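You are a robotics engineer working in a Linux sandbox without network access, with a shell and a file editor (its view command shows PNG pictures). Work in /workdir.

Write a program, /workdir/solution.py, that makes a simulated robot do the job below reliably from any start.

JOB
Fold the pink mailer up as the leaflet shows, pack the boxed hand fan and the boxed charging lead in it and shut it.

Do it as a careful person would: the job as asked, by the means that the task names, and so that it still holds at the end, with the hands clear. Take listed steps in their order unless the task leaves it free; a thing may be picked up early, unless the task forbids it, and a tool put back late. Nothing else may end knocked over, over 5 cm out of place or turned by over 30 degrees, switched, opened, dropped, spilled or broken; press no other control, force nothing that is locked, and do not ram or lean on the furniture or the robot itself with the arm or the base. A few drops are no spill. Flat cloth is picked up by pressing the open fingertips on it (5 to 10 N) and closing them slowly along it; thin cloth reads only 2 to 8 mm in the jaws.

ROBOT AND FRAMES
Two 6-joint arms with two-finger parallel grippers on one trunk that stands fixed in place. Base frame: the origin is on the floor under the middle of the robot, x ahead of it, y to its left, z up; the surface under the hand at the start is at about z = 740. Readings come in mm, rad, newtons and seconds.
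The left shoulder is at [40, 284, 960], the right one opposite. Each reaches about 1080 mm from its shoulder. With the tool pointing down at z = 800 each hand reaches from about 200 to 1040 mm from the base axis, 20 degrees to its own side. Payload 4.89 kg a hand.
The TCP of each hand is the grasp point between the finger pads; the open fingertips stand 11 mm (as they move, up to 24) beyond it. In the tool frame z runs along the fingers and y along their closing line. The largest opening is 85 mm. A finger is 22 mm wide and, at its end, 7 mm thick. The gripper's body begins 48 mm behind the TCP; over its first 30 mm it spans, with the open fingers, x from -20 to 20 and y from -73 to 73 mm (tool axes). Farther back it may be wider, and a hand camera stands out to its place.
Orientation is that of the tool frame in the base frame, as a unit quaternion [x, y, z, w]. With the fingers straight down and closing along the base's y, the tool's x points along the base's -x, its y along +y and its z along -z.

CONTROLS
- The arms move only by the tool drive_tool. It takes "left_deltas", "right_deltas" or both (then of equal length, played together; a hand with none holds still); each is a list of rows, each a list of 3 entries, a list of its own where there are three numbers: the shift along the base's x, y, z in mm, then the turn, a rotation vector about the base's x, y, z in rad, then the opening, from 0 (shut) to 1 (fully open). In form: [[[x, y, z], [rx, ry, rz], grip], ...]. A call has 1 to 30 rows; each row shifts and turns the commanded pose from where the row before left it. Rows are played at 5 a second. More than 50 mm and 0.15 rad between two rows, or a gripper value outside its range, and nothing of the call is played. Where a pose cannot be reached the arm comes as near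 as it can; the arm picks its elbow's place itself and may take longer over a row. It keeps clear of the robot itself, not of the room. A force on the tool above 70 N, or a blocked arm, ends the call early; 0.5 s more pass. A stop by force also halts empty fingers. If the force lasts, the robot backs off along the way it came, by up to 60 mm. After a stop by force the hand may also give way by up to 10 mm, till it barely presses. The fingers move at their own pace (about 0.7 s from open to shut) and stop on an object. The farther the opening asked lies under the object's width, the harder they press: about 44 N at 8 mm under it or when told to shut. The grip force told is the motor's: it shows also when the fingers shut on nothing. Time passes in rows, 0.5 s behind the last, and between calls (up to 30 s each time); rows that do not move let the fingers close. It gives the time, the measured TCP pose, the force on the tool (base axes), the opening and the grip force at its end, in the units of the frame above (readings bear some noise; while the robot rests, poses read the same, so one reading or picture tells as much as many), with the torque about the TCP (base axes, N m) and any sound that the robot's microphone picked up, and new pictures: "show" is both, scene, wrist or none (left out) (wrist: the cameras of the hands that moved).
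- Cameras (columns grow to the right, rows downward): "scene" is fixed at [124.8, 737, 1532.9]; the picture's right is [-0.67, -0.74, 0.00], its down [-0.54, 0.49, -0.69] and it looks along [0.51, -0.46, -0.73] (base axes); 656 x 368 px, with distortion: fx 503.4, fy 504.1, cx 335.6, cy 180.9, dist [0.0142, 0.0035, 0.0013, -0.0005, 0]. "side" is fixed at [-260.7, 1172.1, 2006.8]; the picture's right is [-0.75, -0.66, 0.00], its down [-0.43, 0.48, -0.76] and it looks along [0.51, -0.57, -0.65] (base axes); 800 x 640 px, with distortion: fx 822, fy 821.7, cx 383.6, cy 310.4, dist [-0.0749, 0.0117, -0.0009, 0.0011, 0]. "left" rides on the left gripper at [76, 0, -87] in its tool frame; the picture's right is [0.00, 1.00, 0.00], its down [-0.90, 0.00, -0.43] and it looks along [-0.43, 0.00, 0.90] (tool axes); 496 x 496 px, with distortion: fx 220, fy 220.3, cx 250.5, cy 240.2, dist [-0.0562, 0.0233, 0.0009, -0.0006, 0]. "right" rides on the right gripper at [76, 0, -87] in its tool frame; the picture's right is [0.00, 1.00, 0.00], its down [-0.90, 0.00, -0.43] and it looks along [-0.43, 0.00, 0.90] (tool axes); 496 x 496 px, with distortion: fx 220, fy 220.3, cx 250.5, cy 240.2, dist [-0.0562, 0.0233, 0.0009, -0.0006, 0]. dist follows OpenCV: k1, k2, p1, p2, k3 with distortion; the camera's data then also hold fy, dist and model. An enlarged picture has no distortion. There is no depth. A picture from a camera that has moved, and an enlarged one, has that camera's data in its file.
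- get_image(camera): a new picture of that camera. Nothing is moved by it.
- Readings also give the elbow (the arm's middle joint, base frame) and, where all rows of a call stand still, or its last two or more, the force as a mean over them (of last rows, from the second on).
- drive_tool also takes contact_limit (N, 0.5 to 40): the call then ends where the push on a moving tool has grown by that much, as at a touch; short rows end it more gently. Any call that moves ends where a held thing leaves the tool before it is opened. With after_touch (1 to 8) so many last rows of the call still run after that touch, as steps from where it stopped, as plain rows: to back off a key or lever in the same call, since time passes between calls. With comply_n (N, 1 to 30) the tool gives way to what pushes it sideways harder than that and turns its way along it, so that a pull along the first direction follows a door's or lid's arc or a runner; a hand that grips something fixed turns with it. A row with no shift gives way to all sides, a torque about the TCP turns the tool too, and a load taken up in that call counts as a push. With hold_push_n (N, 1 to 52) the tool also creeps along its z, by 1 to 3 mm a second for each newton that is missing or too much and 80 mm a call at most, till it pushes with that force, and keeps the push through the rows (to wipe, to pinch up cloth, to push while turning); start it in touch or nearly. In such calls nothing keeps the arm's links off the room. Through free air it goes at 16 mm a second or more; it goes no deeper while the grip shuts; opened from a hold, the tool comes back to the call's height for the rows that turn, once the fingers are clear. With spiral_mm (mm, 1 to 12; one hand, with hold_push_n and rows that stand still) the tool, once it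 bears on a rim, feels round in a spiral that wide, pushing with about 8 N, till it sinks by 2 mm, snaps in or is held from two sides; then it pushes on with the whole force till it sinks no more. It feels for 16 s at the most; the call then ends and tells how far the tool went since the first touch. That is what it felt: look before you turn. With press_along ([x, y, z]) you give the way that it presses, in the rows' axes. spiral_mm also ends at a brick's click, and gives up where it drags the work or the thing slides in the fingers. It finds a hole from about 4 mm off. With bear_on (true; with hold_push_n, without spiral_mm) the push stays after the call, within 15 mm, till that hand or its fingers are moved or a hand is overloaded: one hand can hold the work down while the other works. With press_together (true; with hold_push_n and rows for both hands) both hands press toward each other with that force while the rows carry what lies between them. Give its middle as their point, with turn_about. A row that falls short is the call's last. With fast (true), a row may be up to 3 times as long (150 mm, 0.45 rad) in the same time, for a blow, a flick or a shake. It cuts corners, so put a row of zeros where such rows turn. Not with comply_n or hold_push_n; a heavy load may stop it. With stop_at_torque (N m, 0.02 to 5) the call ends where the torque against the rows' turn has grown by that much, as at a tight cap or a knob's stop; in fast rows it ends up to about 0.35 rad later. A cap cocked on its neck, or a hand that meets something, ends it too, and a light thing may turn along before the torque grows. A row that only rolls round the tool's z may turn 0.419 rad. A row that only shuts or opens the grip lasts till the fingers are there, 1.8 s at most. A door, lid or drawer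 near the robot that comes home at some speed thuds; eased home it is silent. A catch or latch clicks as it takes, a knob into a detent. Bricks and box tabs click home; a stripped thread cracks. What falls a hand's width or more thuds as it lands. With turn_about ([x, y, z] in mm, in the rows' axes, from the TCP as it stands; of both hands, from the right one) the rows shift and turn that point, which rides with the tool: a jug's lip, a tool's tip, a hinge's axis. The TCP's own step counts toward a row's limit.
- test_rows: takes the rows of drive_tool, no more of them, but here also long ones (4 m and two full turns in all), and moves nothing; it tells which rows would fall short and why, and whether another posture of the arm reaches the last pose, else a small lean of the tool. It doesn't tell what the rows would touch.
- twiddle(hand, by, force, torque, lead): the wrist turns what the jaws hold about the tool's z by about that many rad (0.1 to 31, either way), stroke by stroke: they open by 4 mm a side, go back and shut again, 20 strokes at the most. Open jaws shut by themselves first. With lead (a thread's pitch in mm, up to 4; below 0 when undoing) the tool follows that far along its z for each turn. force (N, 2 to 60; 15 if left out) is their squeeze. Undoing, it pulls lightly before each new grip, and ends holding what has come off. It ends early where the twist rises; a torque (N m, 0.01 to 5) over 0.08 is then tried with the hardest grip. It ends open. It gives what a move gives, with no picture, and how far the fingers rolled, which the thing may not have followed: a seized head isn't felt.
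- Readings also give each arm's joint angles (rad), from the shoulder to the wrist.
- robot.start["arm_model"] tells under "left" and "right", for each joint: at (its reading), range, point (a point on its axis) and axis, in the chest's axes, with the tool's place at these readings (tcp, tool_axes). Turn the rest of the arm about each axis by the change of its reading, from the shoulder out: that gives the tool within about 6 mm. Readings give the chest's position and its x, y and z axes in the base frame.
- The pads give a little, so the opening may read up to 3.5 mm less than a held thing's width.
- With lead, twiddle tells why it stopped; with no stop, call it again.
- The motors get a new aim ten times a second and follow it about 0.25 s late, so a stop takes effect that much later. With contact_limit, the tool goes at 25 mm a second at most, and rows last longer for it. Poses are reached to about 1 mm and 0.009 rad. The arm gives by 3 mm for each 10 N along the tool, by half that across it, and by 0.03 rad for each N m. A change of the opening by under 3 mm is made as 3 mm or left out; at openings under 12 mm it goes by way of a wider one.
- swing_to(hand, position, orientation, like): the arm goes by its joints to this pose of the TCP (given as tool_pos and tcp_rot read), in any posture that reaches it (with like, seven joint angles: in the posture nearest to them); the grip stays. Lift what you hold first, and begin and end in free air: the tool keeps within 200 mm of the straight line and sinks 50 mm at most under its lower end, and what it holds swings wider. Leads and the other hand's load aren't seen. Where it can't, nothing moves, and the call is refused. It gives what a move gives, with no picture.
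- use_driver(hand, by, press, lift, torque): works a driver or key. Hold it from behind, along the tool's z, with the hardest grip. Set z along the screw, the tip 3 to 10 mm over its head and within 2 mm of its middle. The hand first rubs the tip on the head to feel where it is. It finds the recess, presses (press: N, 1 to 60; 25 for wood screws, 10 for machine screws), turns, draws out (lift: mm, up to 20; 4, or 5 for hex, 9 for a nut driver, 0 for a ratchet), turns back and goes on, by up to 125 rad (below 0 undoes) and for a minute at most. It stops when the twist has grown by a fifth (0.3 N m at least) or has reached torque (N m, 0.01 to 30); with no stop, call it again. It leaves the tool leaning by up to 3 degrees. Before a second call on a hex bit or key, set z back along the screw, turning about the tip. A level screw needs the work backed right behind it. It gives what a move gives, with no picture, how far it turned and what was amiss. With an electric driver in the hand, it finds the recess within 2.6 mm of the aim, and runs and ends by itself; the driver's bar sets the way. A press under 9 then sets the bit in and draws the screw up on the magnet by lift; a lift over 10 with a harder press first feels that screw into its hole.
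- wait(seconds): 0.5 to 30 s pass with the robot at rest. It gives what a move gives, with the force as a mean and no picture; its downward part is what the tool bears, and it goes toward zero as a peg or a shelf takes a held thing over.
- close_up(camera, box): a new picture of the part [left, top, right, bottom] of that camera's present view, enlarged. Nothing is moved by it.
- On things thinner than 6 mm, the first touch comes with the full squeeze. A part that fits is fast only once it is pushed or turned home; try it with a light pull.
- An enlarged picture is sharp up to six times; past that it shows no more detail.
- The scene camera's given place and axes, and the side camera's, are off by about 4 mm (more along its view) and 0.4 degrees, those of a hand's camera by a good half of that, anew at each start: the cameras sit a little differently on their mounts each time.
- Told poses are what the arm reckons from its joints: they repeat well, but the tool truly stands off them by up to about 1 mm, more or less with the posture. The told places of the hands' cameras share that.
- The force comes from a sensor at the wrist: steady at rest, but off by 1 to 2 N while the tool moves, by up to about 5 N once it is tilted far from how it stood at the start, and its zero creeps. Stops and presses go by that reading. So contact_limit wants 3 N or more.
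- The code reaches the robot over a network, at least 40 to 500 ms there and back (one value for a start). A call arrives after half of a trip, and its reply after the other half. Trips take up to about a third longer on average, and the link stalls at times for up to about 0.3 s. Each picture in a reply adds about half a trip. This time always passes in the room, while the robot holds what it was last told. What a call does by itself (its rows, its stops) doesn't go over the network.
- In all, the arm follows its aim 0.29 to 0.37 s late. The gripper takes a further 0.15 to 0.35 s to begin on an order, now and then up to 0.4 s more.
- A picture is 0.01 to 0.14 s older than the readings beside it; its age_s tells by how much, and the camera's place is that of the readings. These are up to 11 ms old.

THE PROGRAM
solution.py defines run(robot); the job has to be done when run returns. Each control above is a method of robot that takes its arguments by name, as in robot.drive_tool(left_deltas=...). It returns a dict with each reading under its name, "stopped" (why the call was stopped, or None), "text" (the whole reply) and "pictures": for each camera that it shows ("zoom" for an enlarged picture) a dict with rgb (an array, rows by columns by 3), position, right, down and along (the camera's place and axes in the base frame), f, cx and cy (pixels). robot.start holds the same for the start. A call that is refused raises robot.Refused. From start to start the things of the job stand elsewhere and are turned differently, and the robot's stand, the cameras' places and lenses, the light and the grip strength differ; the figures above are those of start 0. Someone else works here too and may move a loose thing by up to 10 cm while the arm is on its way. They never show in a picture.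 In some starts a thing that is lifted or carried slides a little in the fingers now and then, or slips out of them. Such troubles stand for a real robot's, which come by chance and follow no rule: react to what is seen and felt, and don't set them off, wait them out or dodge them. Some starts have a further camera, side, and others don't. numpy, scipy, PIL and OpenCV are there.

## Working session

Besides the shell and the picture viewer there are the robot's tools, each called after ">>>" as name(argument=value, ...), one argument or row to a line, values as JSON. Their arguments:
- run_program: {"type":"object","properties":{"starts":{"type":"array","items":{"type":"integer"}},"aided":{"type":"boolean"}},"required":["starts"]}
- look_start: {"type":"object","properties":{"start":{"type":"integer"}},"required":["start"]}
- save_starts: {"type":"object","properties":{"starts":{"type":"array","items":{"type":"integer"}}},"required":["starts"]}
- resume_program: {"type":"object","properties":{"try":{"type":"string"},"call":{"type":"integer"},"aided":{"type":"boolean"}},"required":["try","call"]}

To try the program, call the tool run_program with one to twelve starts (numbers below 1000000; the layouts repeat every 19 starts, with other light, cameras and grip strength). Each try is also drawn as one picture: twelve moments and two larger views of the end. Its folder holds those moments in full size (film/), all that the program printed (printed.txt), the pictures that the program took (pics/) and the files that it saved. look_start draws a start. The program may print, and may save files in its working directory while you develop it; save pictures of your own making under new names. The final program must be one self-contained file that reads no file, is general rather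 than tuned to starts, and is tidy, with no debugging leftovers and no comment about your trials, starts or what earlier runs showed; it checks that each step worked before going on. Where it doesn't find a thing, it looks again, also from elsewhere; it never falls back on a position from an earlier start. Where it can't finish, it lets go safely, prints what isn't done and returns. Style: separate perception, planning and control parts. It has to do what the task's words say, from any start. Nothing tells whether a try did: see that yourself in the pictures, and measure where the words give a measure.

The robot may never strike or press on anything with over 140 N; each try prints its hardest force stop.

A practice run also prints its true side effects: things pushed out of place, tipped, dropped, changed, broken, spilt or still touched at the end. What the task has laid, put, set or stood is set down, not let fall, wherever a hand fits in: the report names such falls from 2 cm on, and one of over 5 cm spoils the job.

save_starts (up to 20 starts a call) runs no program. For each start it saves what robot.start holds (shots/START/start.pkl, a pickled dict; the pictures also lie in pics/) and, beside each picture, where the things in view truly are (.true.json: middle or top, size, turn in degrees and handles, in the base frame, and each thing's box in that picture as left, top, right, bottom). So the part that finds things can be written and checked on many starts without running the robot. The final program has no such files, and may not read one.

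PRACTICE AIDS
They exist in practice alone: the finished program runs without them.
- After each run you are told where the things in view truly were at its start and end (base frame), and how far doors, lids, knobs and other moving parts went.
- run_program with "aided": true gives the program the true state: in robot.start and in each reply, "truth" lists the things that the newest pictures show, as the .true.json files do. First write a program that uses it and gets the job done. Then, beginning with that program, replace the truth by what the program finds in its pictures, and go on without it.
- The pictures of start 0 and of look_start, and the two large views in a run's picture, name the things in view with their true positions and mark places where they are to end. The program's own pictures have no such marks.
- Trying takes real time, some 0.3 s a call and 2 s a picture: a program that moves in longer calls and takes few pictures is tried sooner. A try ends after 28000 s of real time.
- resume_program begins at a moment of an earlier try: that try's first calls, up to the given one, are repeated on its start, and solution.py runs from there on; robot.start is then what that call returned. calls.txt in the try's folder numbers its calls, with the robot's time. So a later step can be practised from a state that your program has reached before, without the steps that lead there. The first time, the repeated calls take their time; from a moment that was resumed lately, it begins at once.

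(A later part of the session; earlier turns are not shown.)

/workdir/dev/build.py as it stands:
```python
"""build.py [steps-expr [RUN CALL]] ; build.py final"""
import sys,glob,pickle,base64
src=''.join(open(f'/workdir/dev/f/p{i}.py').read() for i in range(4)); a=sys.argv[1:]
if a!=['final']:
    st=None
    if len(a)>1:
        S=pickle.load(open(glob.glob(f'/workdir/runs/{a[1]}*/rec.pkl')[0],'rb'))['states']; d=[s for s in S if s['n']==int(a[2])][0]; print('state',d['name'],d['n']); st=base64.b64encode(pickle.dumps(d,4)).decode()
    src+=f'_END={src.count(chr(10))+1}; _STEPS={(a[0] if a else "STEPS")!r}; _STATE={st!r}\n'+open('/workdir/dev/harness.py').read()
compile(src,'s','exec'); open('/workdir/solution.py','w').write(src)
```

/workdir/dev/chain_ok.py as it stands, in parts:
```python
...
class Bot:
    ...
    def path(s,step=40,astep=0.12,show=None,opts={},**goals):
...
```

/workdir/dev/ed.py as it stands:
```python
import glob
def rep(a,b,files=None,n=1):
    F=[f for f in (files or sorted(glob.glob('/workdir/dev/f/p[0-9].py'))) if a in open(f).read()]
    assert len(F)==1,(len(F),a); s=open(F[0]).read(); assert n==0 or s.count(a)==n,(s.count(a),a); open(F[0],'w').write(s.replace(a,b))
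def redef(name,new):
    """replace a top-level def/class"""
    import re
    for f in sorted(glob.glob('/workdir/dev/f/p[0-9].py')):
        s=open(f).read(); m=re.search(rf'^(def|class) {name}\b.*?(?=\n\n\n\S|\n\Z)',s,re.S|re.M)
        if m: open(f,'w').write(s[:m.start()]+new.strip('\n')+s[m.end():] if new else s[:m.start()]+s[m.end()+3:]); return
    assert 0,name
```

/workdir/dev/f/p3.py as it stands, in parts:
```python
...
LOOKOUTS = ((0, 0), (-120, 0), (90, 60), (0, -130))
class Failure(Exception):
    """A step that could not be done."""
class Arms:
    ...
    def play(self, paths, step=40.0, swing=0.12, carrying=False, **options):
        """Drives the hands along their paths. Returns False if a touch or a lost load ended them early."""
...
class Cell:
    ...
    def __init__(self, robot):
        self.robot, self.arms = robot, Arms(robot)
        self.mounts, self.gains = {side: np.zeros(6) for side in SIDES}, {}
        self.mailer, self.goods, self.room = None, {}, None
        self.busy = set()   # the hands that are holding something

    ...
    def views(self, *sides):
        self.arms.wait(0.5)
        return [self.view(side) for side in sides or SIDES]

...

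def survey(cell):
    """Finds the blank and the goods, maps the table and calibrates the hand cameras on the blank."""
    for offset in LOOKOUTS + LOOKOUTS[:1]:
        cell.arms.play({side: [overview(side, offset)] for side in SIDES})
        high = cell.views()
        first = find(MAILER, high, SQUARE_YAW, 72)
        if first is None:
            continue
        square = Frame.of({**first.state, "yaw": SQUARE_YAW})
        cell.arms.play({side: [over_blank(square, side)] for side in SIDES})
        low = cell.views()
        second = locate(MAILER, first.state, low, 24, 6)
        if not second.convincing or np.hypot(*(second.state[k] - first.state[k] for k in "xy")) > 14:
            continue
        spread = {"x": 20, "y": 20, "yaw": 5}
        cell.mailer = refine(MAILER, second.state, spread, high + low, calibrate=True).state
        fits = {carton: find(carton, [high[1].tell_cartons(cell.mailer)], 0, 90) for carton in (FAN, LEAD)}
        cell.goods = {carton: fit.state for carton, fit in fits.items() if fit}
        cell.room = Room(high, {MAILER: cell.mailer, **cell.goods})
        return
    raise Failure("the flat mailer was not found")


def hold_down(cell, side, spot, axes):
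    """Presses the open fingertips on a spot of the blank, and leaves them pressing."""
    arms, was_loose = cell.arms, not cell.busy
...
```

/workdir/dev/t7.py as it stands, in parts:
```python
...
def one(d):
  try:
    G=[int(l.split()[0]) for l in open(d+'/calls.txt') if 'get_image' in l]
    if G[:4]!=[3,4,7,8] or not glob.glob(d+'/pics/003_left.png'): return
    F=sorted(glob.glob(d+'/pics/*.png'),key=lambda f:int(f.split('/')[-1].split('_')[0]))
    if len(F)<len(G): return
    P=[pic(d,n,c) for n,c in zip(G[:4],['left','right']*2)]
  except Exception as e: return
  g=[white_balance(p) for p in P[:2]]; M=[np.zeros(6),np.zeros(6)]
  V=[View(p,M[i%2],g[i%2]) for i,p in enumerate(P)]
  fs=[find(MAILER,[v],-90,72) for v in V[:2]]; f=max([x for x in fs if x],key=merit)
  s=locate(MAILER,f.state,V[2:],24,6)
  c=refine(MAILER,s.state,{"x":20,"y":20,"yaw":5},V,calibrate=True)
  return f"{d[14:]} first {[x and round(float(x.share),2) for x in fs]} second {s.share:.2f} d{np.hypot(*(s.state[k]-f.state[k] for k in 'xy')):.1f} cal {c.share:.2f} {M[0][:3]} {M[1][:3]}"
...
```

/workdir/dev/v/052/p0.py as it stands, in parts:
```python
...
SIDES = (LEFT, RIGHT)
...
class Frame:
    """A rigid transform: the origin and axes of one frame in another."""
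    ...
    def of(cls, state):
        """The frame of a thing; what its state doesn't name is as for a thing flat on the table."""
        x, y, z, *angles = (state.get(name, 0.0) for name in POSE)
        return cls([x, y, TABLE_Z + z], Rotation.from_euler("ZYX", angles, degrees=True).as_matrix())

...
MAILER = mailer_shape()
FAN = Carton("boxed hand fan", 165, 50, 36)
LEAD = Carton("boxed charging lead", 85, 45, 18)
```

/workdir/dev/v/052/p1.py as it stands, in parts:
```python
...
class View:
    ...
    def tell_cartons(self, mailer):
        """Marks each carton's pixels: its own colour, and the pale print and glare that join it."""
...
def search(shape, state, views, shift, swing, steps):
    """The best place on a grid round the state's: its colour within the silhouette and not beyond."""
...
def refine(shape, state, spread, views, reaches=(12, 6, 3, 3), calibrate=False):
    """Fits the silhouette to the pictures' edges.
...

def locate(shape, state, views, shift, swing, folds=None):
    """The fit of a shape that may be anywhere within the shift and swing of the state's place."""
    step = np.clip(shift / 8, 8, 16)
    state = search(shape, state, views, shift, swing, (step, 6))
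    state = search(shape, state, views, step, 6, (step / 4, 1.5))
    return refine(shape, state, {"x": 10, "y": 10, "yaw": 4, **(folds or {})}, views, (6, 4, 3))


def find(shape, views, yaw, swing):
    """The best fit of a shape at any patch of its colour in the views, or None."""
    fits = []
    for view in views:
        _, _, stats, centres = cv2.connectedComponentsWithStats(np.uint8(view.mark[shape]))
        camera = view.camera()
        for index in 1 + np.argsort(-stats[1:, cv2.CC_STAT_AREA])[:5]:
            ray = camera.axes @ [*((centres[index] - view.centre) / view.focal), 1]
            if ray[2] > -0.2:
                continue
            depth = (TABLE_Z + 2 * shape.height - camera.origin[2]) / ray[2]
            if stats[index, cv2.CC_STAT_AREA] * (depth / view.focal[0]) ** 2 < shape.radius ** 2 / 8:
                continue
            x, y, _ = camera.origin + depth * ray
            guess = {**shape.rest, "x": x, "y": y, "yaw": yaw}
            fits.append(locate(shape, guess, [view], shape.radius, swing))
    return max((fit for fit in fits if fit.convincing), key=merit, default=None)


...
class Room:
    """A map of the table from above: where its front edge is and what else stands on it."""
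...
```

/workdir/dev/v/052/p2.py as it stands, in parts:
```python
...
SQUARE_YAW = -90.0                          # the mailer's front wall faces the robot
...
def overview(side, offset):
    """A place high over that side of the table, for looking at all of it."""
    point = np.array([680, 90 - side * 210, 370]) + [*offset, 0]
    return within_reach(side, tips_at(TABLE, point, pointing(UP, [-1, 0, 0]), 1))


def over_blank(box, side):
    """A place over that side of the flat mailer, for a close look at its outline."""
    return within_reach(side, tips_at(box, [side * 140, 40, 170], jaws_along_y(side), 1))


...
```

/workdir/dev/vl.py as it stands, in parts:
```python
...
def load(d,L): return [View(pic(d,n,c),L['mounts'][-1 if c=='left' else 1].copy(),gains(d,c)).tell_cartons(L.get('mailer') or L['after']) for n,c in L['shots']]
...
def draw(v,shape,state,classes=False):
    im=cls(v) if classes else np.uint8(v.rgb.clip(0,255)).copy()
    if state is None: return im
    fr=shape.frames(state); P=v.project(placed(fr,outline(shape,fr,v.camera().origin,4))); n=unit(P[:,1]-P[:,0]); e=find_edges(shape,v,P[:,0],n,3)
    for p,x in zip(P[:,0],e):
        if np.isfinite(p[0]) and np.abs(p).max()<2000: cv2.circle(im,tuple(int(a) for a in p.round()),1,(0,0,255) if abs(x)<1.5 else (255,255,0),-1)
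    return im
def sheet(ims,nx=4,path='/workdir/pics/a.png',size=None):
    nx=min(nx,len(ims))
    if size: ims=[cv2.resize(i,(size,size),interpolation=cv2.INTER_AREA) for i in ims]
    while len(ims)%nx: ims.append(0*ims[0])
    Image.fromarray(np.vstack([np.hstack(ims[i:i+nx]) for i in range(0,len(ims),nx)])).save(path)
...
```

```bash
cd /workdir/dev; cat > /tmp/e.py <<'E'
import sys; sys.path.insert(0,'/workdir/dev')
from ed import *
rep('def locate(shape, state, views, shift, swing, folds=None):','def locate(shape, state, views, shift, swing, **spread):')
rep('"yaw": 4, **(folds or {})}','"yaw": 4, **spread}')
rep('def find(shape, views, yaw, swing):','def find(shape, views, yaw, swing, **spread):')
rep('''            guess = {**shape.rest, "x": x, "y": y, "yaw": yaw}
            fits.append(locate(shape, guess, [view], shape.radius, swing))''','''            guess = {"x": x, "y": y, "z": 0.0, "yaw": yaw, **shape.rest}
            fits.append(locate(shape, guess, [view], shape.radius, swing, **spread))''')
redef('survey','''
def survey(cell):
    """Finds the blank and the goods, maps the table and calibrates the hand cameras on the blank."""
    for offset in LOOKOUTS + LOOKOUTS[:1]:
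        cell.mounts = {side: np.zeros(6) for side in SIDES}
        cell.arms.play({side: [overview(side, offset)] for side in SIDES})
        high = cell.views()
        # A free height takes up a camera's offset along its view, which isn't known yet.
        first = find(MAILER, high, SQUARE_YAW, 72, z=4)
        if first is None:
            continue
        far = {**first.state, "z": 0.0}
        cell.arms.play({side: [over_blank(Frame.of({**far, "yaw": SQUARE_YAW}), side)] for side in SIDES})
        low = cell.views()
        near = locate(MAILER, far, low, 24, 6).state
        fit = refine(MAILER, near, {"x": 20, "y": 20, "yaw": 5}, high + low, calibrate=True)
        if not fit.convincing or fit.share < 0.75 or np.hypot(*(near[k] - far[k] for k in "xy")) > 18:
            continue
        cell.mailer = fit.state
        fits = {carton: find(carton, [high[1].tell_cartons(cell.mailer)], 0, 90) for carton in (FAN, LEAD)}
        cell.goods = {carton: fit.state for carton, fit in fits.items() if fit}
        cell.room = Room(high, {MAILER: cell.mailer, **cell.goods})
        return
    raise Failure("the flat mailer was not found")
''')
rep('self.mounts, self.gains = {side: np.zeros(6) for side in SIDES}, {}','self.mounts, self.gains = {}, {}')
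E
python3 /tmp/e.py; sed -i 's/find(MAILER,\[v\],-90,72)/find(MAILER,[v],-90,72,z=4)/; s/locate(MAILER,f.state,/locate(MAILER,{**f.state,"z":0.0},/' t7.py; OMP_NUM_THREADS=1 python3 t7.py | cut -d'[' -f1,2 | awk '{printf "%s%s %s %s | ",$3,$4,$7,$9}'; echo
cat > near.py <<'E'
"""near.py RUNPREFIX.. : lowest margins of the fits by caller"""
import sys,glob,re,collections
S=collections.defaultdict(list)
for p in sys.argv[1:]:
  for d in sorted(glob.glob(f'/workdir/runs/{p}*/log.txt')):
    step=''
    for l in open(d):
        if l.startswith('==') : step=l[3:].split(' after')[0][:14]
        m=re.search(r'look#(\d+) (\w+):\d+ x(\d+) n(\d+) s([\d.]+)',l)
        if m: S[step+'/'+m[2]].append((float(m[5]),int(m[4]),d.split('start')[1][:-8]+'#'+m[1]))
        m=re.search(r'sight#(\d+) (\w+) (\w)\d+ .* n(\d+) s([\d.]+)',l)
        if m: S[m[2]+m[3]].append((float(m[5]),int(m[4]),d.split('start')[1][:-8]+'#'+m[1]))
for k,v in S.items():
    v.sort(); print(k,len(v),'med',v[len(v)//2][0],'minN',min(x[1] for x in v),*[f'{a}@{c}' for a,b,c in v[:2]])
E
python3 near.py 049 050
```

```text
[0.94,0.93] d7.7 0.93 | [0.97,0.93] d2.2 0.94 | [0.96,0.97] d2.0 0.95 | [0.95,0.93] d2.1 0.93 | [0.96,0.97] d1.4 0.95 | [0.98,0.96] d3.3 0.95 | [0.93,0.94] d2.1 0.92 | [0.96,0.97] d5.6 0.95 | [0.95,0.94] d4.7 0.93 | [0.95,0.94] d5.3 0.94 | [0.96,0.94] d1.1 0.94 | [0.98,0.96] d5.6 0.95 | [0.95,0.93] d2.8 0.94 | [0.93,0.94] d7.4 0.92 | [0.95,0.94] d2.0 0.93 | [0.95,0.93] d5.4 0.93 | [0.95,0.94] d4.5 0.94 | [0.93,0.96] d8.3 0.93 | [0.92,0.92] d4.9 0.92 | [0.95,0.93] d3.5 0.94 | [0.97,0.92] d4.2 0.93 | [0.97,0.96] d4.2 0.95 | [0.95,0.94] d3.4 0.94 | [0.96,0.94] d4.3 0.94 | [0.95,0.92] d1.6 0.93 | [0.9,0.94] d3.3 0.91 | 
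fold the front/approach 18 med 0.92 minN 194 0.85@120#13 0.87@119#19
fold the front/fold_front_wall 8 med 0.85 minN 293 0.83@130#31 0.84@115#31
make room to f/approach 10 med 0.84 minN 341 0.8@115#38 0.82@119#38
make room to f/slide 8 med 0.82 minN 306 0.78@116#47 0.8@132#47
fold the back /approach 18 med 0.83 minN 156 0.79@120#57 0.79@116#51
fold the back /fold_back_wall 8 med 0.65 minN 178 0.59@119#75 0.61@120#75
fold_ears -1/fold_ears 10 med 0.83 minN 148 0.66@120#90 0.76@116#90
fold_ears -1/approach 10 med 0.79 minN 176 0.73@124#94 0.75@120#94
fold_ears 1/fold_ears 10 med 0.87 minN 174 0.75@132#113 0.79@120#113
square_walls/square_walls 10 med 0.9 minN 187 0.8@132#127 0.81@120#127
fold_side_wall/approach 19 med 0.73 minN 98 0.63@131#172 0.63@120#170
fold_side_wall/wall_angle 19 med 0.83 minN 136 0.74@122#231 0.74@124#185
roll_side_flap/fold_side_walls 9 med 0.88 minN 167 0.7@122#262 0.82@120#212
leads 9 med 0.93 minN 56 0.64@116#217 0.72@122#265
fans 9 med 0.94 minN 105 0.85@131#219 0.86@120#218
find the goods/approach 9 med 0.69 minN 157 0.56@132#219 0.61@116#225
find the goods/slide 7 med 0.72 minN 220 0.66@132#228 0.68@116#234
pack the boxed/pack 18 med 0.87 minN 85 0.76@115#235 0.76@122#301
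leadi 27 med 0.83 minN 122 0.71@131#264 0.75@132#259
pick_up/put_in 18 med 0.87 minN 86 0.71@122#317 0.79@122#359
pick_up/pack 19 med 0.86 minN 90 0.75@122#365 0.77@122#323
pick_up/pack_lead 9 med 0.86 minN 93 0.76@122#335 0.84@115#269
fani 19 med 0.87 minN 156 0.69@131#306 0.69@130#310
bend the tuck /approach 9 med 0.84 minN 237 0.82@122#375 0.83@115#324
fold_wings/fold_wings 10 med 0.81 minN 252 0.75@132#317 0.77@121#399
fold_wings/shut_lid 9 med 0.82 minN 251 0.8@120#344 0.8@115#359
test fool 70 -/hold_down 4 med 0.92 minN 353 0.91@121#19 0.92@122#30
test fool 70 -/approach 4 med 0.94 minN 208 0.91@121#25 0.93@122#25
test fool 70 -/fold_front_wall 2 med 0.85 minN 307 0.83@122#46 0.85@121#46
test fool 26 7/slide 4 med 0.84 minN 342 0.73@121#75 0.84@122#60
test fool 26 7/approach 2 med 0.83 minN 358 0.82@122#64 0.83@121#66
test fool -60 /hold_down 4 med 0.75 minN 113 0.52@122#83 0.74@121#85
test fool -60 /approach 4 med 0.86 minN 165 0.81@122#89 0.84@121#91
test fool -60 /fold_back_wall 2 med 0.7 minN 214 0.7@121#118 0.7@122#116
roll_side_flap/wall_angle 2 med 0.79 minN 141 0.77@122#195 0.79@121#196
test fool -50 /slide 4 med 0.79 minN 170 0.6@122#285 0.65@121#283
test fool -50 /approach 2 med 0.74 minN 160 0.68@122#289 0.74@121#287
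test fool -40 /approach 4 med 0.78 minN 231 0.67@122#384 0.75@121#382
```

```bash
cd /workdir/dev; python3 - <<'E'
from vl import *
ims=[]
for r,a in (('049_start132',219),('049_start119',75),('049_start131',172),('049_start116',225)):
    d='/workdir/runs/'+r; R=pickle.load(open(d+'/rec.pkl','rb'))
    L=[l for l in R['looks'] if any(n==a for n,_ in l['shots'])][0]
    print(r,{k:(round(float(L['after'][k])),round(v)) for k,v in L['truth'].items() if k in L['after'] and abs(L['after'][k]-v)>2})
    ims+=[draw(v,MAILER,L['after']) for v in load(d,L)]
sheet(ims,size=440)
E
```

```text
049_start132 {'front': (85, 89)}
049_start119 {}
049_start131 {'left front ear': (90, 92), 'front': (86, 89)}
049_start116 {'front': (85, 89)}
```

View /workdir/pics/a.png

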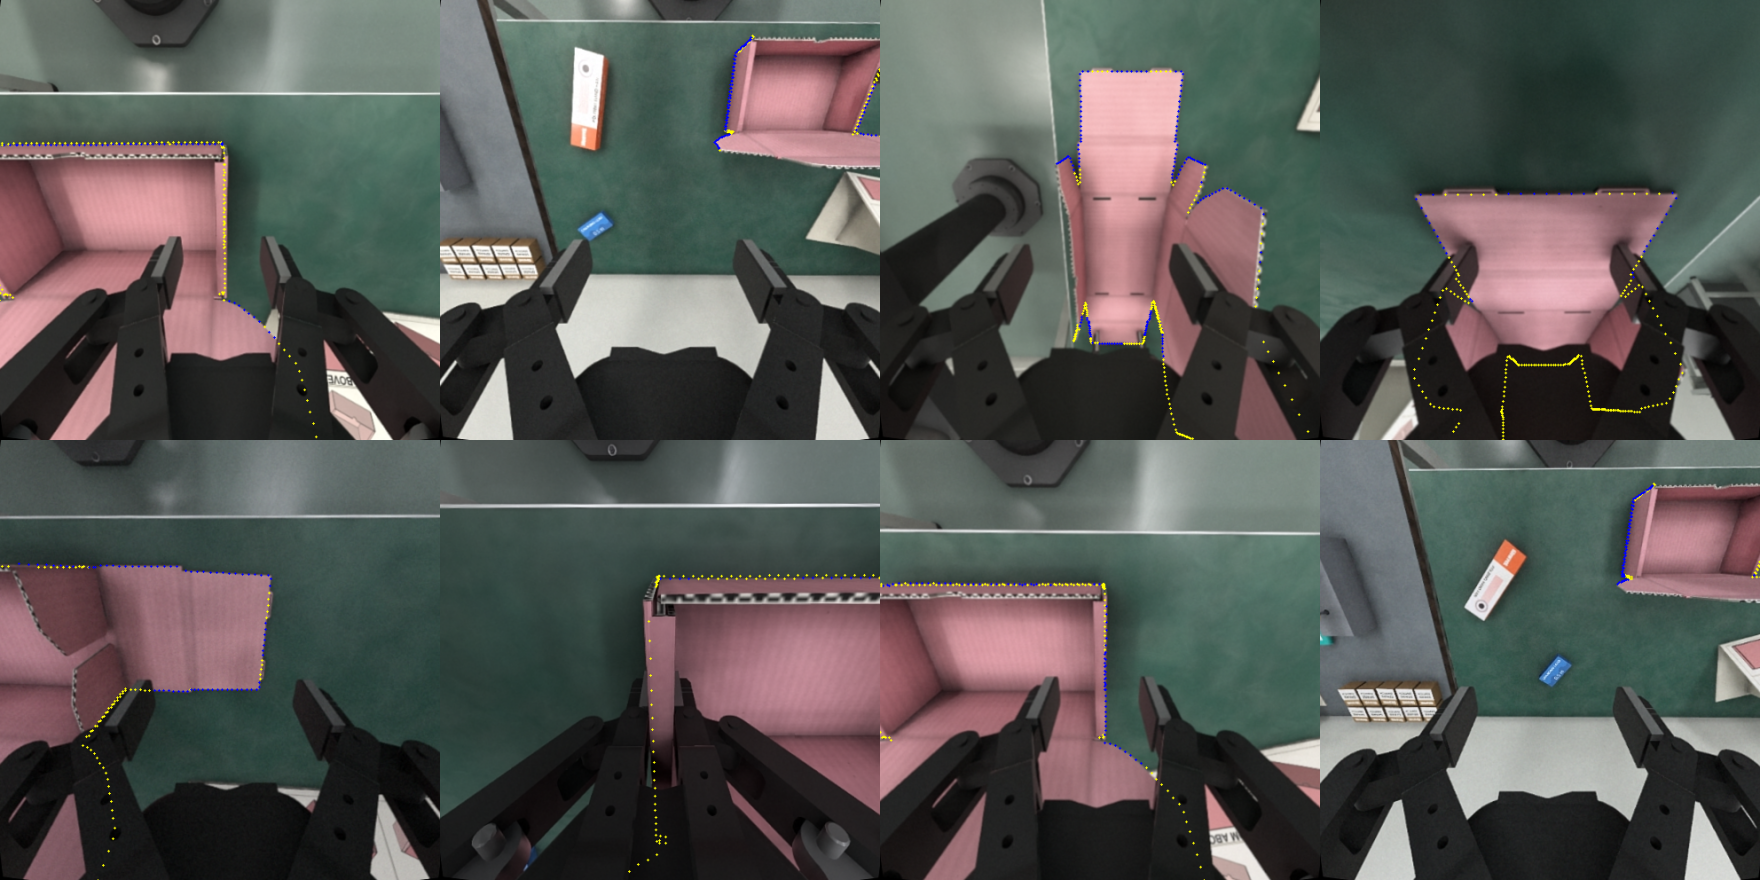

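```bash
cd /workdir/dev; python3 build.py; mkdir -p v/053; cp f/p*.py v/053/
```

```text
(no output)
```

>>> run_program(
  starts=[205,206,207,208,209,210,211,213,215,216,217,219],
  aided=true,
)

```text
start 205: the program ran to its end; ended at 653 s after 367 calls; force stops 0; side effects: none; picture: runs/053_start205/film.png
truly, at the start (base frame, mm): pink mailer middle [622.0, 173.0, 741.0], turned -105.0 degrees; boxed hand fan middle [669.0, -186.0, 758.0], turned -85.0 degrees; pink mailer inside top [626.0, 172.0, 743.0], turned -105.0 degrees; boxed charging lead middle [872.0, -131.0, 749.0], turned -150.0 degrees; pink mailer left front ear middle [557.0, 330.0, 741.0], turned to -0.0 degrees (shut 90.0, open 0.0); pink mailer left outer wall middle [659.0, 314.0, 741.0], turned to -0.0 degrees (shut 90.0, open 0.0); pink mailer front wall middle [521.0, 200.0, 741.0], turned to 0.0 degrees (shut 90.0, open 0.0); pink mailer left wall top middle [670.0, 354.0, 741.0], turned to 0.0 degrees (shut 90.0, open 0.0); pink mailer left inner wall middle [680.0, 393.0, 741.0], turned to 0.0 degrees (shut 90.0, open 0.0); pink mailer left back ear middle [756.0, 277.0, 741.0], turned to 0.0 degrees (shut 90.0, open 0.0); pink mailer back wall middle [722.0, 147.0, 741.0], turned to -0.0 degrees (shut 90.0, open 0.0); electric cross screwdriver middle [613.0, -521.0, 899.0], turned 0.0 degrees; pink mailer right front ear middle [488.0, 69.0, 741.0], turned to -0.0 degrees (shut 90.0, open 0.0); pink mailer right inner wall middle [563.0, -46.0, 741.0], turned to 0.0 degrees (shut 90.0, open 0.0); pink mailer right outer wall middle [584.0, 32.0, 741.0], turned to -0.0 degrees (shut 90.0, open 0.0); cross screwdriver middle [698.0, -521.0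, 841.0], turned 0.0 degrees
truly, at the end (base frame, mm): pink mailer middle [675.0, 113.0, 741.0], turned -90.0 degrees; boxed hand fan middle [653.0, 113.0, 761.0], turned -89.0 degrees; pink mailer inside top [679.0, 113.0, 743.0], turned -90.0 degrees; boxed charging lead middle [707.0, 113.0, 752.0], turned -90.0 degrees; pink mailer right wall top middle [676.0, 7.0, 817.0], turned to 89.1 degrees (shut 90.0, open 0.0); pink mailer left wall top middle [675.0, 218.0, 817.0], turned to 88.3 degrees (shut 90.0, open 0.0); pink mailer right lid wing middle [676.0, 15.0, 787.0], turned to 89.2 degrees (shut 90.0, open 0.0); pink mailer right outer wall middle [676.0, 4.0, 779.0], turned to 89.6 degrees (shut 90.0, open 0.0); pink mailer left lid wing middle [675.0, 210.0, 787.0], turned to 89.2 degrees (shut 90.0, open 0.0); pink mailer left outer wall middle [675.0, 221.0, 779.0], turned to 89.6 degrees (shut 90.0, open 0.0); pink mailer right back ear middle [711.0, 8.0, 777.0], turned to 89.6 degrees (shut 90.0, open 0.0); pink mailer left back ear middle [710.0, 218.0, 777.0], turned to 89.6 degrees (shut 90.0, open 0.0); pink mailer right inner wall middle [676.0, 11.0, 780.0], turned to 90.4 degrees (shut 90.0, open 0.0); pink mailer left inner wall middle [675.0, 214.0, 780.0], turned to 91.1 degrees (shut 90.0, open 0.0); pink mailer right front ear middle [639.0, 7.0, 778.0], turned to 89.6 degrees (shut 90.0, open 0.0); pink mailer left front ear middle [638.0, 217.0, 778.0], turned to 89.6 degrees (shut 90.0, open 0.0)
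truly, parts that move: pink mailer left front ear turns from 90 (shut) to 0 (open) degrees: -0 at the start, -36.3 to 155.7 on the way, 89.6 at the end; pink mailer left outer wall turns from 90 (shut) to 0 (open) degrees: -0 at the start, -0.9 to 90.3 on the way, 89.6 at the end; pink mailer front wall turns from 90 (shut) to 0 (open) degrees: 0 at the start, 0 to 149.2 on the way, 89.3 at the end; pink mailer left wall top turns from 90 (shut) to 0 (open) degrees: 0 at the start, -0.8 to 99.6 on the way, 88.3 at the end; pink mailer left inner wall turns from 90 (shut) to 0 (open) degrees: 0 at the start, 0 to 108.8 on the way, 91.1 at the end; pink mailer left back ear turns from 90 (shut) to 0 (open) degrees: 0 at the start, -34.2 to 152.4 on the way, 89.6 at the end; pink mailer back wall turns from 90 (shut) to 0 (open) degrees: -0 at the start, -0 to 149.7 on the way, 91 at the end; pink mailer right front ear turns from 90 (shut) to 0 (open) degrees: -0 at the start, -36.3 to 153.3 on the way, 89.6 at the end
The mailer is folded, packed and shut.

start 206: the program ran to its end; ended at 648 s after 359 calls; force stops 0; side effects: none; picture: runs/053_start206/film.png
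truly, at the start (base frame, mm): pink mailer middle [636.0, 175.0, 741.0], turned -86.0 degrees; boxed hand fan middle [628.0, -204.0, 758.0], turned -26.0 degrees; pink mailer inside top [640.0, 176.0, 743.0], turned -86.0 degrees; boxed charging lead middle [858.0, -189.0, 749.0], turned 147.0 degrees; pink mailer left front ear middle [524.0, 303.0, 741.0], turned to -0.0 degrees (shut 90.0, open 0.0); pink mailer left outer wall middle [625.0, 321.0, 741.0], turned to -0.0 degrees (shut 90.0, open 0.0); pink mailer left wall top middle [622.0, 362.0, 741.0], turned to 0.0 degrees (shut 90.0, open 0.0); pink mailer front wall middle [533.0, 168.0, 741.0], turned to 0.0 degrees (shut 90.0, open 0.0); pink mailer left inner wall middle [620.0, 402.0, 741.0], turned to 0.0 degrees (shut 90.0, open 0.0); pink mailer left back ear middle [729.0, 318.0, 741.0], turned to 0.0 degrees (shut 90.0, open 0.0); pink mailer back wall middle [740.0, 183.0, 741.0], turned to -0.0 degrees (shut 90.0, open 0.0); pink mailer right inner wall middle [653.0, -51.0, 741.0], turned to 0.0 degrees (shut 90.0, open 0.0); pink mailer right wall top middle [650.0, -11.0, 741.0], turned to 0.0 degrees (shut 90.0, open 0.0); pink mailer right front ear middle [544.0, 33.0, 741.0], turned to -0.0 degrees (shut 90.0, open 0.0); electric cross screwdriver middle [663.0, -521.0, 899.0], turned 0.0 degrees; pink mailer right outer wall middle [647.0, 30.0, 741.0], turned to -0.0 degrees (shut 90.0, open 0.0)
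truly, at the end (base frame, mm): pink mailer middle [644.0, 87.0, 741.0], turned -90.0 degrees; boxed hand fan middle [622.0, 88.0, 761.0], turned -90.0 degrees; boxed charging lead middle [678.0, 88.0, 752.0], turned 90.0 degrees; pink mailer right wall top middle [644.0, -18.0, 817.0], turned to 89.6 degrees (shut 90.0, open 0.0); pink mailer left wall top middle [643.0, 192.0, 817.0], turned to 90.1 degrees (shut 90.0, open 0.0); pink mailer right outer wall middle [644.0, -21.0, 779.0], turned to 89.6 degrees (shut 90.0, open 0.0); pink mailer right lid wing middle [645.0, -10.0, 786.0], turned to 89.2 degrees (shut 90.0, open 0.0); pink mailer right back ear middle [680.0, -18.0, 777.0], turned to 89.6 degrees (shut 90.0, open 0.0); pink mailer left outer wall middle [643.0, 196.0, 779.0], turned to 89.6 degrees (shut 90.0, open 0.0); pink mailer left lid wing middle [644.0, 184.0, 786.0], turned to 89.2 degrees (shut 90.0, open 0.0); pink mailer left back ear middle [679.0, 192.0, 777.0], turned to 89.6 degrees (shut 90.0, open 0.0); pink mailer right inner wall middle [644.0, -14.0, 780.0], turned to 89.9 degrees (shut 90.0, open 0.0); pink mailer left inner wall middle [643.0, 188.0, 780.0], turned to 89.4 degrees (shut 90.0, open 0.0); pink mailer left front ear middle [606.0, 192.0, 778.0], turned to 89.6 degrees (shut 90.0, open 0.0); pink mailer lid middle [644.0, 87.0, 814.0], turned to 91.0 degrees (shut 90.0, open 0.0); pink mailer back wall middle [710.0, 88.0, 779.0], turned to 91.0 degrees (shut 90.0, open 0.0)
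truly, parts that move: pink mailer left front ear turns from 90 (shut) to 0 (open) degrees: -0 at the start, -34 to 153.6 on the way, 89.6 at the end; pink mailer left outer wall turns from 90 (shut) to 0 (open) degrees: -0 at the start, -0.6 to 90.3 on the way, 89.6 at the end; pink mailer left wall top turns from 90 (shut) to 0 (open) degrees: 0 at the start, -0.8 to 99.6 on the way, 90.1 at the end; pink mailer front wall turns from 90 (shut) to 0 (open) degrees: 0 at the start, 0 to 148.7 on the way, 89.3 at the end; pink mailer left inner wall turns from 90 (shut) to 0 (open) degrees: 0 at the start, 0 to 107 on the way, 89.4 at the end; pink mailer left back ear turns from 90 (shut) to 0 (open) degrees: 0 at the start, -35.6 to 151.6 on the way, 89.6 at the end; pink mailer back wall turns from 90 (shut) to 0 (open) degrees: -0 at the start, -0 to 150 on the way, 91 at the end; pink mailer right inner wall turns from 90 (shut) to 0 (open) degrees: 0 at the start, 0 to 108.8 on the way, 89.9 at the end
The mailer is folded, packed and shut.

start 207: the program ran to its end; ended at 708 s after 359 calls; force stops 0; side effects: none; picture: runs/053_start207/film.png
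truly, at the start (base frame, mm): pink mailer middle [629.0, 231.0, 741.0], turned -106.0 degrees; boxed hand fan middle [586.0, -157.0, 758.0], turned 72.0 degrees; pink mailer inside top [633.0, 230.0, 743.0], turned -106.0 degrees; boxed charging lead middle [897.0, -72.0, 749.0], turned 80.0 degrees; pink mailer left front ear middle [569.0, 390.0, 741.0], turned to -0.0 degrees (shut 90.0, open 0.0); pink mailer front wall middle [530.0, 261.0, 741.0], turned to 0.0 degrees (shut 90.0, open 0.0); pink mailer left outer wall middle [671.0, 371.0, 741.0], turned to -0.0 degrees (shut 90.0, open 0.0); pink mailer left wall top middle [682.0, 411.0, 741.0], turned to 0.0 degrees (shut 90.0, open 0.0); electric cross screwdriver middle [663.0, -471.0, 899.0], turned 0.0 degrees; pink mailer left inner wall middle [693.0, 449.0, 741.0], turned to 0.0 degrees (shut 90.0, open 0.0); pink mailer left back ear middle [766.0, 332.0, 741.0], turned to 0.0 degrees (shut 90.0, open 0.0); pink mailer right front ear middle [493.0, 131.0, 741.0], turned to -0.0 degrees (shut 90.0, open 0.0); pink mailer back wall middle [729.0, 202.0, 741.0], turned to -0.0 degrees (shut 90.0, open 0.0); way bar (green end pushed in: it drives in; red: o middle [663.0, -476.0, 848.0], slid to 5.0 (shut -5.0, open 5.0); cross screwdriver middle [748.0, -471.0, 841.0], turned 0.0 degrees; pink mailer right outer wall middle [588.0, 91.0, 741.0], turned to -0.0 degrees (shut 90.0, open 0.0)
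truly, at the end (base frame, mm): pink mailer middle [662.0, 117.0, 741.0], turned -89.0 degrees; boxed hand fan middle [641.0, 119.0, 761.0], turned 88.0 degrees; pink mailer inside top [666.0, 117.0, 743.0], turned -89.0 degrees; boxed charging lead middle [694.0, 117.0, 752.0], turned 90.0 degrees; pink mailer right wall top middle [663.0, 12.0, 817.0], turned to 89.7 degrees (shut 90.0, open 0.0); pink mailer left wall top middle [661.0, 223.0, 817.0], turned to 90.2 degrees (shut 90.0, open 0.0); pink mailer right lid wing middle [663.0, 20.0, 787.0], turned to 89.2 degrees (shut 90.0, open 0.0); pink mailer right outer wall middle [663.0, 9.0, 779.0], turned to 89.6 degrees (shut 90.0, open 0.0); pink mailer left lid wing middle [661.0, 215.0, 787.0], turned to 89.2 degrees (shut 90.0, open 0.0); pink mailer left outer wall middle [660.0, 226.0, 779.0], turned to 89.6 degrees (shut 90.0, open 0.0); pink mailer right back ear middle [698.0, 13.0, 777.0], turned to 89.6 degrees (shut 90.0, open 0.0); pink mailer left back ear middle [696.0, 223.0, 777.0], turned to 89.6 degrees (shut 90.0, open 0.0); pink mailer right inner wall middle [662.0, 16.0, 780.0], turned to 89.8 degrees (shut 90.0, open 0.0); pink mailer left inner wall middle [661.0, 219.0, 779.0], turned to 89.3 degrees (shut 90.0, open 0.0); pink mailer right front ear middle [626.0, 12.0, 778.0], turned to 89.6 degrees (shut 90.0, open 0.0); pink mailer left front ear middle [624.0, 222.0, 778.0], turned to 89.6 degrees (shut 90.0, open 0.0)
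truly, parts that move: pink mailer left front ear turns from 90 (shut) to 0 (open) degrees: -0 at the start, -31.7 to 153.6 on the way, 89.6 at the end; pink mailer front wall turns from 90 (shut) to 0 (open) degrees: 0 at the start, 0 to 148.1 on the way, 89.3 at the end; pink mailer left outer wall turns from 90 (shut) to 0 (open) degrees: -0 at the start, -0.7 to 90.3 on the way, 89.6 at the end; pink mailer left wall top turns from 90 (shut) to 0 (open) degrees: 0 at the start, -0.8 to 99.6 on the way, 90.2 at the end; pink mailer left inner wall turns from 90 (shut) to 0 (open) degrees: 0 at the start, 0 to 107.2 on the way, 89.3 at the end; pink mailer left back ear turns from 90 (shut) to 0 (open) degrees: 0 at the start, -36.7 to 151.5 on the way, 89.6 at the end; pink mailer right front ear turns from 90 (shut) to 0 (open) degrees: -0 at the start, -31.7 to 153.9 on the way, 89.6 at the end; pink mailer back wall turns from 90 (shut) to 0 (open) degrees: -0 at the start, -0 to 150.3 on the way, 91 at the end
The mailer is folded, packed and shut.

start 208: the program ran to its end; ended at 681 s after 374 calls; force stops 0; side effects: none; picture: runs/053_start208/film.png
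truly, at the start (base frame, mm): pink mailer middle [630.0, 38.0, 741.0], turned -103.0 degrees; boxed hand fan middle [583.0, -268.0, 758.0], turned 167.0 degrees; pink mailer inside top [634.0, 38.0, 743.0], turned -103.0 degrees; boxed charging lead middle [867.0, -297.0, 749.0], turned 126.0 degrees; electric cross screwdriver middle [613.0, -621.0, 899.0], turned 0.0 degrees; cross screwdriver middle [698.0, -621.0, 841.0], turned 0.0 degrees; way bar (green end pushed in: it drives in; red: o middle [613.0, -625.0, 848.0], slid to 5.0 (shut -5.0, open 5.0); pink mailer left front ear middle [561.0, 193.0, 741.0], turned to -0.0 degrees (shut 90.0, open 0.0); pink mailer front wall middle [529.0, 62.0, 741.0], turned to 0.0 degrees (shut 90.0, open 0.0); electric cross screwdriver shaft middle [613.0, -620.0, 795.0], turned to -0.0 degrees (shut 0.0, open 360.0); pink mailer left outer wall middle [664.0, 181.0, 741.0], turned to -0.0 degrees (shut 90.0, open 0.0); pink mailer left wall top middle [673.0, 220.0, 741.0], turned to 0.0 degrees (shut 90.0, open 0.0); pink mailer left inner wall middle [682.0, 260.0, 741.0], turned to 0.0 degrees (shut 90.0, open 0.0); pink mailer right front ear middle [500.0, -70.0, 741.0], turned to -0.0 degrees (shut 90.0, open 0.0); pink mailer left back ear middle [761.0, 147.0, 741.0], turned to 0.0 degrees (shut 90.0, open 0.0); pink mailer back wall middle [732.0, 15.0, 741.0], turned to -0.0 degrees (shut 90.0, open 0.0)
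truly, at the end (base frame, mm): pink mailer middle [645.0, 89.0, 741.0], turned -90.0 degrees; boxed hand fan middle [619.0, 91.0, 761.0], turned -91.0 degrees; pink mailer inside top [649.0, 89.0, 743.0], turned -90.0 degrees; boxed charging lead middle [675.0, 90.0, 752.0], turned 90.0 degrees; pink mailer right wall top middle [646.0, -16.0, 816.0], turned to 91.1 degrees (shut 90.0, open 0.0); pink mailer left wall top middle [644.0, 194.0, 817.0], turned to 89.6 degrees (shut 90.0, open 0.0); pink mailer right lid wing middle [646.0, -8.0, 786.0], turned to 89.2 degrees (shut 90.0, open 0.0); pink mailer right outer wall middle [646.0, -19.0, 779.0], turned to 89.6 degrees (shut 90.0, open 0.0); pink mailer left lid wing middle [645.0, 187.0, 786.0], turned to 89.2 degrees (shut 90.0, open 0.0); pink mailer left outer wall middle [644.0, 198.0, 779.0], turned to 89.6 degrees (shut 90.0, open 0.0); pink mailer left back ear middle [680.0, 195.0, 777.0], turned to 89.6 degrees (shut 90.0, open 0.0); pink mailer right back ear middle [681.0, -16.0, 777.0], turned to 89.6 degrees (shut 90.0, open 0.0); pink mailer right inner wall middle [646.0, -12.0, 779.0], turned to 88.4 degrees (shut 90.0, open 0.0); pink mailer left inner wall middle [644.0, 191.0, 780.0], turned to 89.8 degrees (shut 90.0, open 0.0); pink mailer right front ear middle [609.0, -16.0, 778.0], turned to 89.6 degrees (shut 90.0, open 0.0); pink mailer left front ear middle [607.0, 194.0, 778.0], turned to 89.6 degrees (shut 90.0, open 0.0)
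truly, parts that move: way bar (green end pushed in: it drives in; red: o slides from -5 (shut) to 5 (open) mm: 5 at the start, 5 to 5 on the way, 5 at the end; pink mailer left front ear turns from 90 (shut) to 0 (open) degrees: -0 at the start, -36.2 to 155.8 on the way, 89.6 at the end; pink mailer front wall turns from 90 (shut) to 0 (open) degrees: 0 at the start, 0 to 149.2 on the way, 89.3 at the end; electric cross screwdriver shaft turns from 0 (shut) to 360 (open) degrees: -0 at the start, -0 to -0 on the way, -0 at the end; pink mailer left outer wall turns from 90 (shut) to 0 (open) degrees: -0 at the start, -0.8 to 90.3 on the way, 89.6 at the end; pink mailer left wall top turns from 90 (shut) to 0 (open) degrees: 0 at the start, -0.8 to 98.9 on the way, 89.6 at the end; pink mailer left inner wall turns from 90 (shut) to 0 (open) degrees: 0 at the start, 0 to 108.5 on the way, 89.8 at the end; pink mailer right front ear turns from 90 (shut) to 0 (open) degrees: -0 at the start, -36.2 to 153.7 on the way, 89.6 at the end
The mailer is folded, packed and shut.

start 209: the program ran to its end; ended at 697 s after 356 calls; force stops 0; side effects: none; picture: runs/053_start209/film.png
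truly, at the start (base frame, mm): pink mailer middle [576.0, 110.0, 741.0], turned -114.0 degrees; boxed hand fan middle [637.0, -236.0, 758.0], turned 93.0 degrees; pink mailer inside top [579.0, 109.0, 743.0], turned -114.0 degrees; boxed charging lead middle [762.0, -195.0, 749.0], turned 73.0 degrees; pink mailer left outer wall middle [636.0, 244.0, 741.0], turned to -0.0 degrees (shut 90.0, open 0.0); pink mailer left wall top middle [652.0, 281.0, 741.0], turned to 0.0 degrees (shut 90.0, open 0.0); pink mailer left front ear middle [538.0, 276.0, 741.0], turned to -0.0 degrees (shut 90.0, open 0.0); pink mailer left back ear middle [725.0, 191.0, 741.0], turned to 0.0 degrees (shut 90.0, open 0.0); pink mailer left inner wall middle [669.0, 318.0, 741.0], turned to 0.0 degrees (shut 90.0, open 0.0); cross screwdriver middle [648.0, -521.0, 841.0], turned 0.0 degrees; electric cross screwdriver middle [563.0, -521.0, 899.0], turned 0.0 degrees; pink mailer front wall middle [481.0, 153.0, 741.0], turned to 0.0 degrees (shut 90.0, open 0.0); pink mailer back wall middle [671.0, 68.0, 741.0], turned to -0.0 degrees (shut 90.0, open 0.0); way bar (green end pushed in: it drives in; red: o middle [563.0, -526.0, 848.0], slid to 5.0 (shut -5.0, open 5.0); pink mailer right lid wing middle [713.0, -89.0, 741.0], turned to 0.0 degrees (shut 90.0, open 0.0); pink mailer left lid wing middle [816.0, 140.0, 741.0], turned to 0.0 degrees (shut 90.0, open 0.0)
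truly, at the end (base frame, mm): pink mailer middle [647.0, 99.0, 741.0], turned -90.0 degrees; boxed hand fan middle [620.0, 100.0, 761.0], turned 90.0 degrees; pink mailer inside top [651.0, 99.0, 743.0], turned -90.0 degrees; boxed charging lead middle [678.0, 99.0, 752.0], turned 90.0 degrees; pink mailer left wall top middle [647.0, 204.0, 816.0], turned to 90.5 degrees (shut 90.0, open 0.0); pink mailer right wall top middle [648.0, -6.0, 817.0], turned to 89.4 degrees (shut 90.0, open 0.0); pink mailer left lid wing middle [647.0, 197.0, 786.0], turned to 89.2 degrees (shut 90.0, open 0.0); pink mailer left outer wall middle [647.0, 208.0, 779.0], turned to 89.6 degrees (shut 90.0, open 0.0); pink mailer right lid wing middle [648.0, 2.0, 786.0], turned to 89.2 degrees (shut 90.0, open 0.0); pink mailer right outer wall middle [648.0, -9.0, 779.0], turned to 89.6 degrees (shut 90.0, open 0.0); pink mailer left back ear middle [683.0, 205.0, 777.0], turned to 89.6 degrees (shut 90.0, open 0.0); pink mailer right back ear middle [683.0, -6.0, 777.0], turned to 89.6 degrees (shut 90.0, open 0.0); pink mailer left inner wall middle [647.0, 201.0, 779.0], turned to 89.0 degrees (shut 90.0, open 0.0); pink mailer right inner wall middle [648.0, -2.0, 780.0], turned to 90.1 degrees (shut 90.0, open 0.0); pink mailer left front ear middle [610.0, 204.0, 778.0], turned to 89.6 degrees (shut 90.0, open 0.0); pink mailer right front ear middle [611.0, -6.0, 778.0], turned to 89.6 degrees (shut 90.0, open 0.0)
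truly, parts that move: pink mailer left outer wall turns from 90 (shut) to 0 (open) degrees: -0 at the start, -1 to 90.3 on the way, 89.6 at the end; pink mailer left wall top turns from 90 (shut) to 0 (open) degrees: 0 at the start, -0.8 to 99.2 on the way, 90.5 at the end; pink mailer left front ear turns from 90 (shut) to 0 (open) degrees: -0 at the start, -41.8 to 156.2 on the way, 89.6 at the end; pink mailer left back ear turns from 90 (shut) to 0 (open) degrees: 0 at the start, -35.5 to 152.2 on the way, 89.6 at the end; pink mailer left inner wall turns from 90 (shut) to 0 (open) degrees: 0 at the start, 0 to 109.5 on the way, 89 at the end; pink mailer front wall turns from 90 (shut) to 0 (open) degrees: 0 at the start, 0 to 150.5 on the way, 89.3 at the end; pink mailer back wall turns from 90 (shut) to 0 (open) degrees: -0 at the start, -0 to 150 on the way, 91 at the end; way bar (green end pushed in: it drives in; red: o slides from -5 (shut) to 5 (open) mm: 5 at the start, 5 to 5 on the way, 5 at the end
The mailer is folded, packed and shut.

start 210: the program ran to its end; ended at 638 s after 354 calls; force stops 0; side effects: none; picture: runs/053_start210/film.png
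truly, at the start (base frame, mm): pink mailer middle [645.0, 202.0, 741.0], turned -60.0 degrees; boxed hand fan middle [742.0, -208.0, 758.0], turned -117.0 degrees; pink mailer inside top [648.0, 204.0, 743.0], turned -60.0 degrees; boxed charging lead middle [616.0, -165.0, 749.0], turned 164.0 degrees; pink mailer left front ear middle [489.0, 269.0, 741.0], turned to -0.0 degrees (shut 90.0, open 0.0); pink mailer left outer wall middle [573.0, 329.0, 741.0], turned to -0.0 degrees (shut 90.0, open 0.0); pink mailer left wall top middle [552.0, 365.0, 741.0], turned to 0.0 degrees (shut 90.0, open 0.0); pink mailer front wall middle [555.0, 151.0, 741.0], turned to 0.0 degrees (shut 90.0, open 0.0); pink mailer left inner wall middle [533.0, 400.0, 741.0], turned to 0.0 degrees (shut 90.0, open 0.0); pink mailer left back ear middle [667.0, 370.0, 741.0], turned to 0.0 degrees (shut 90.0, open 0.0); pink mailer right front ear middle [622.0, 34.0, 741.0], turned to -0.0 degrees (shut 90.0, open 0.0); electric cross screwdriver middle [663.0, -521.0, 899.0], turned 0.0 degrees; pink mailer back wall middle [735.0, 254.0, 741.0], turned to -0.0 degrees (shut 90.0, open 0.0); pink mailer right inner wall middle [757.0, 5.0, 741.0], turned to 0.0 degrees (shut 90.0, open 0.0); pink mailer right wall top middle [737.0, 40.0, 741.0], turned to 0.0 degrees (shut 90.0, open 0.0); way bar (green end pushed in: it drives in; red: o middle [663.0, -526.0, 848.0], slid to 5.0 (shut -5.0, open 5.0)
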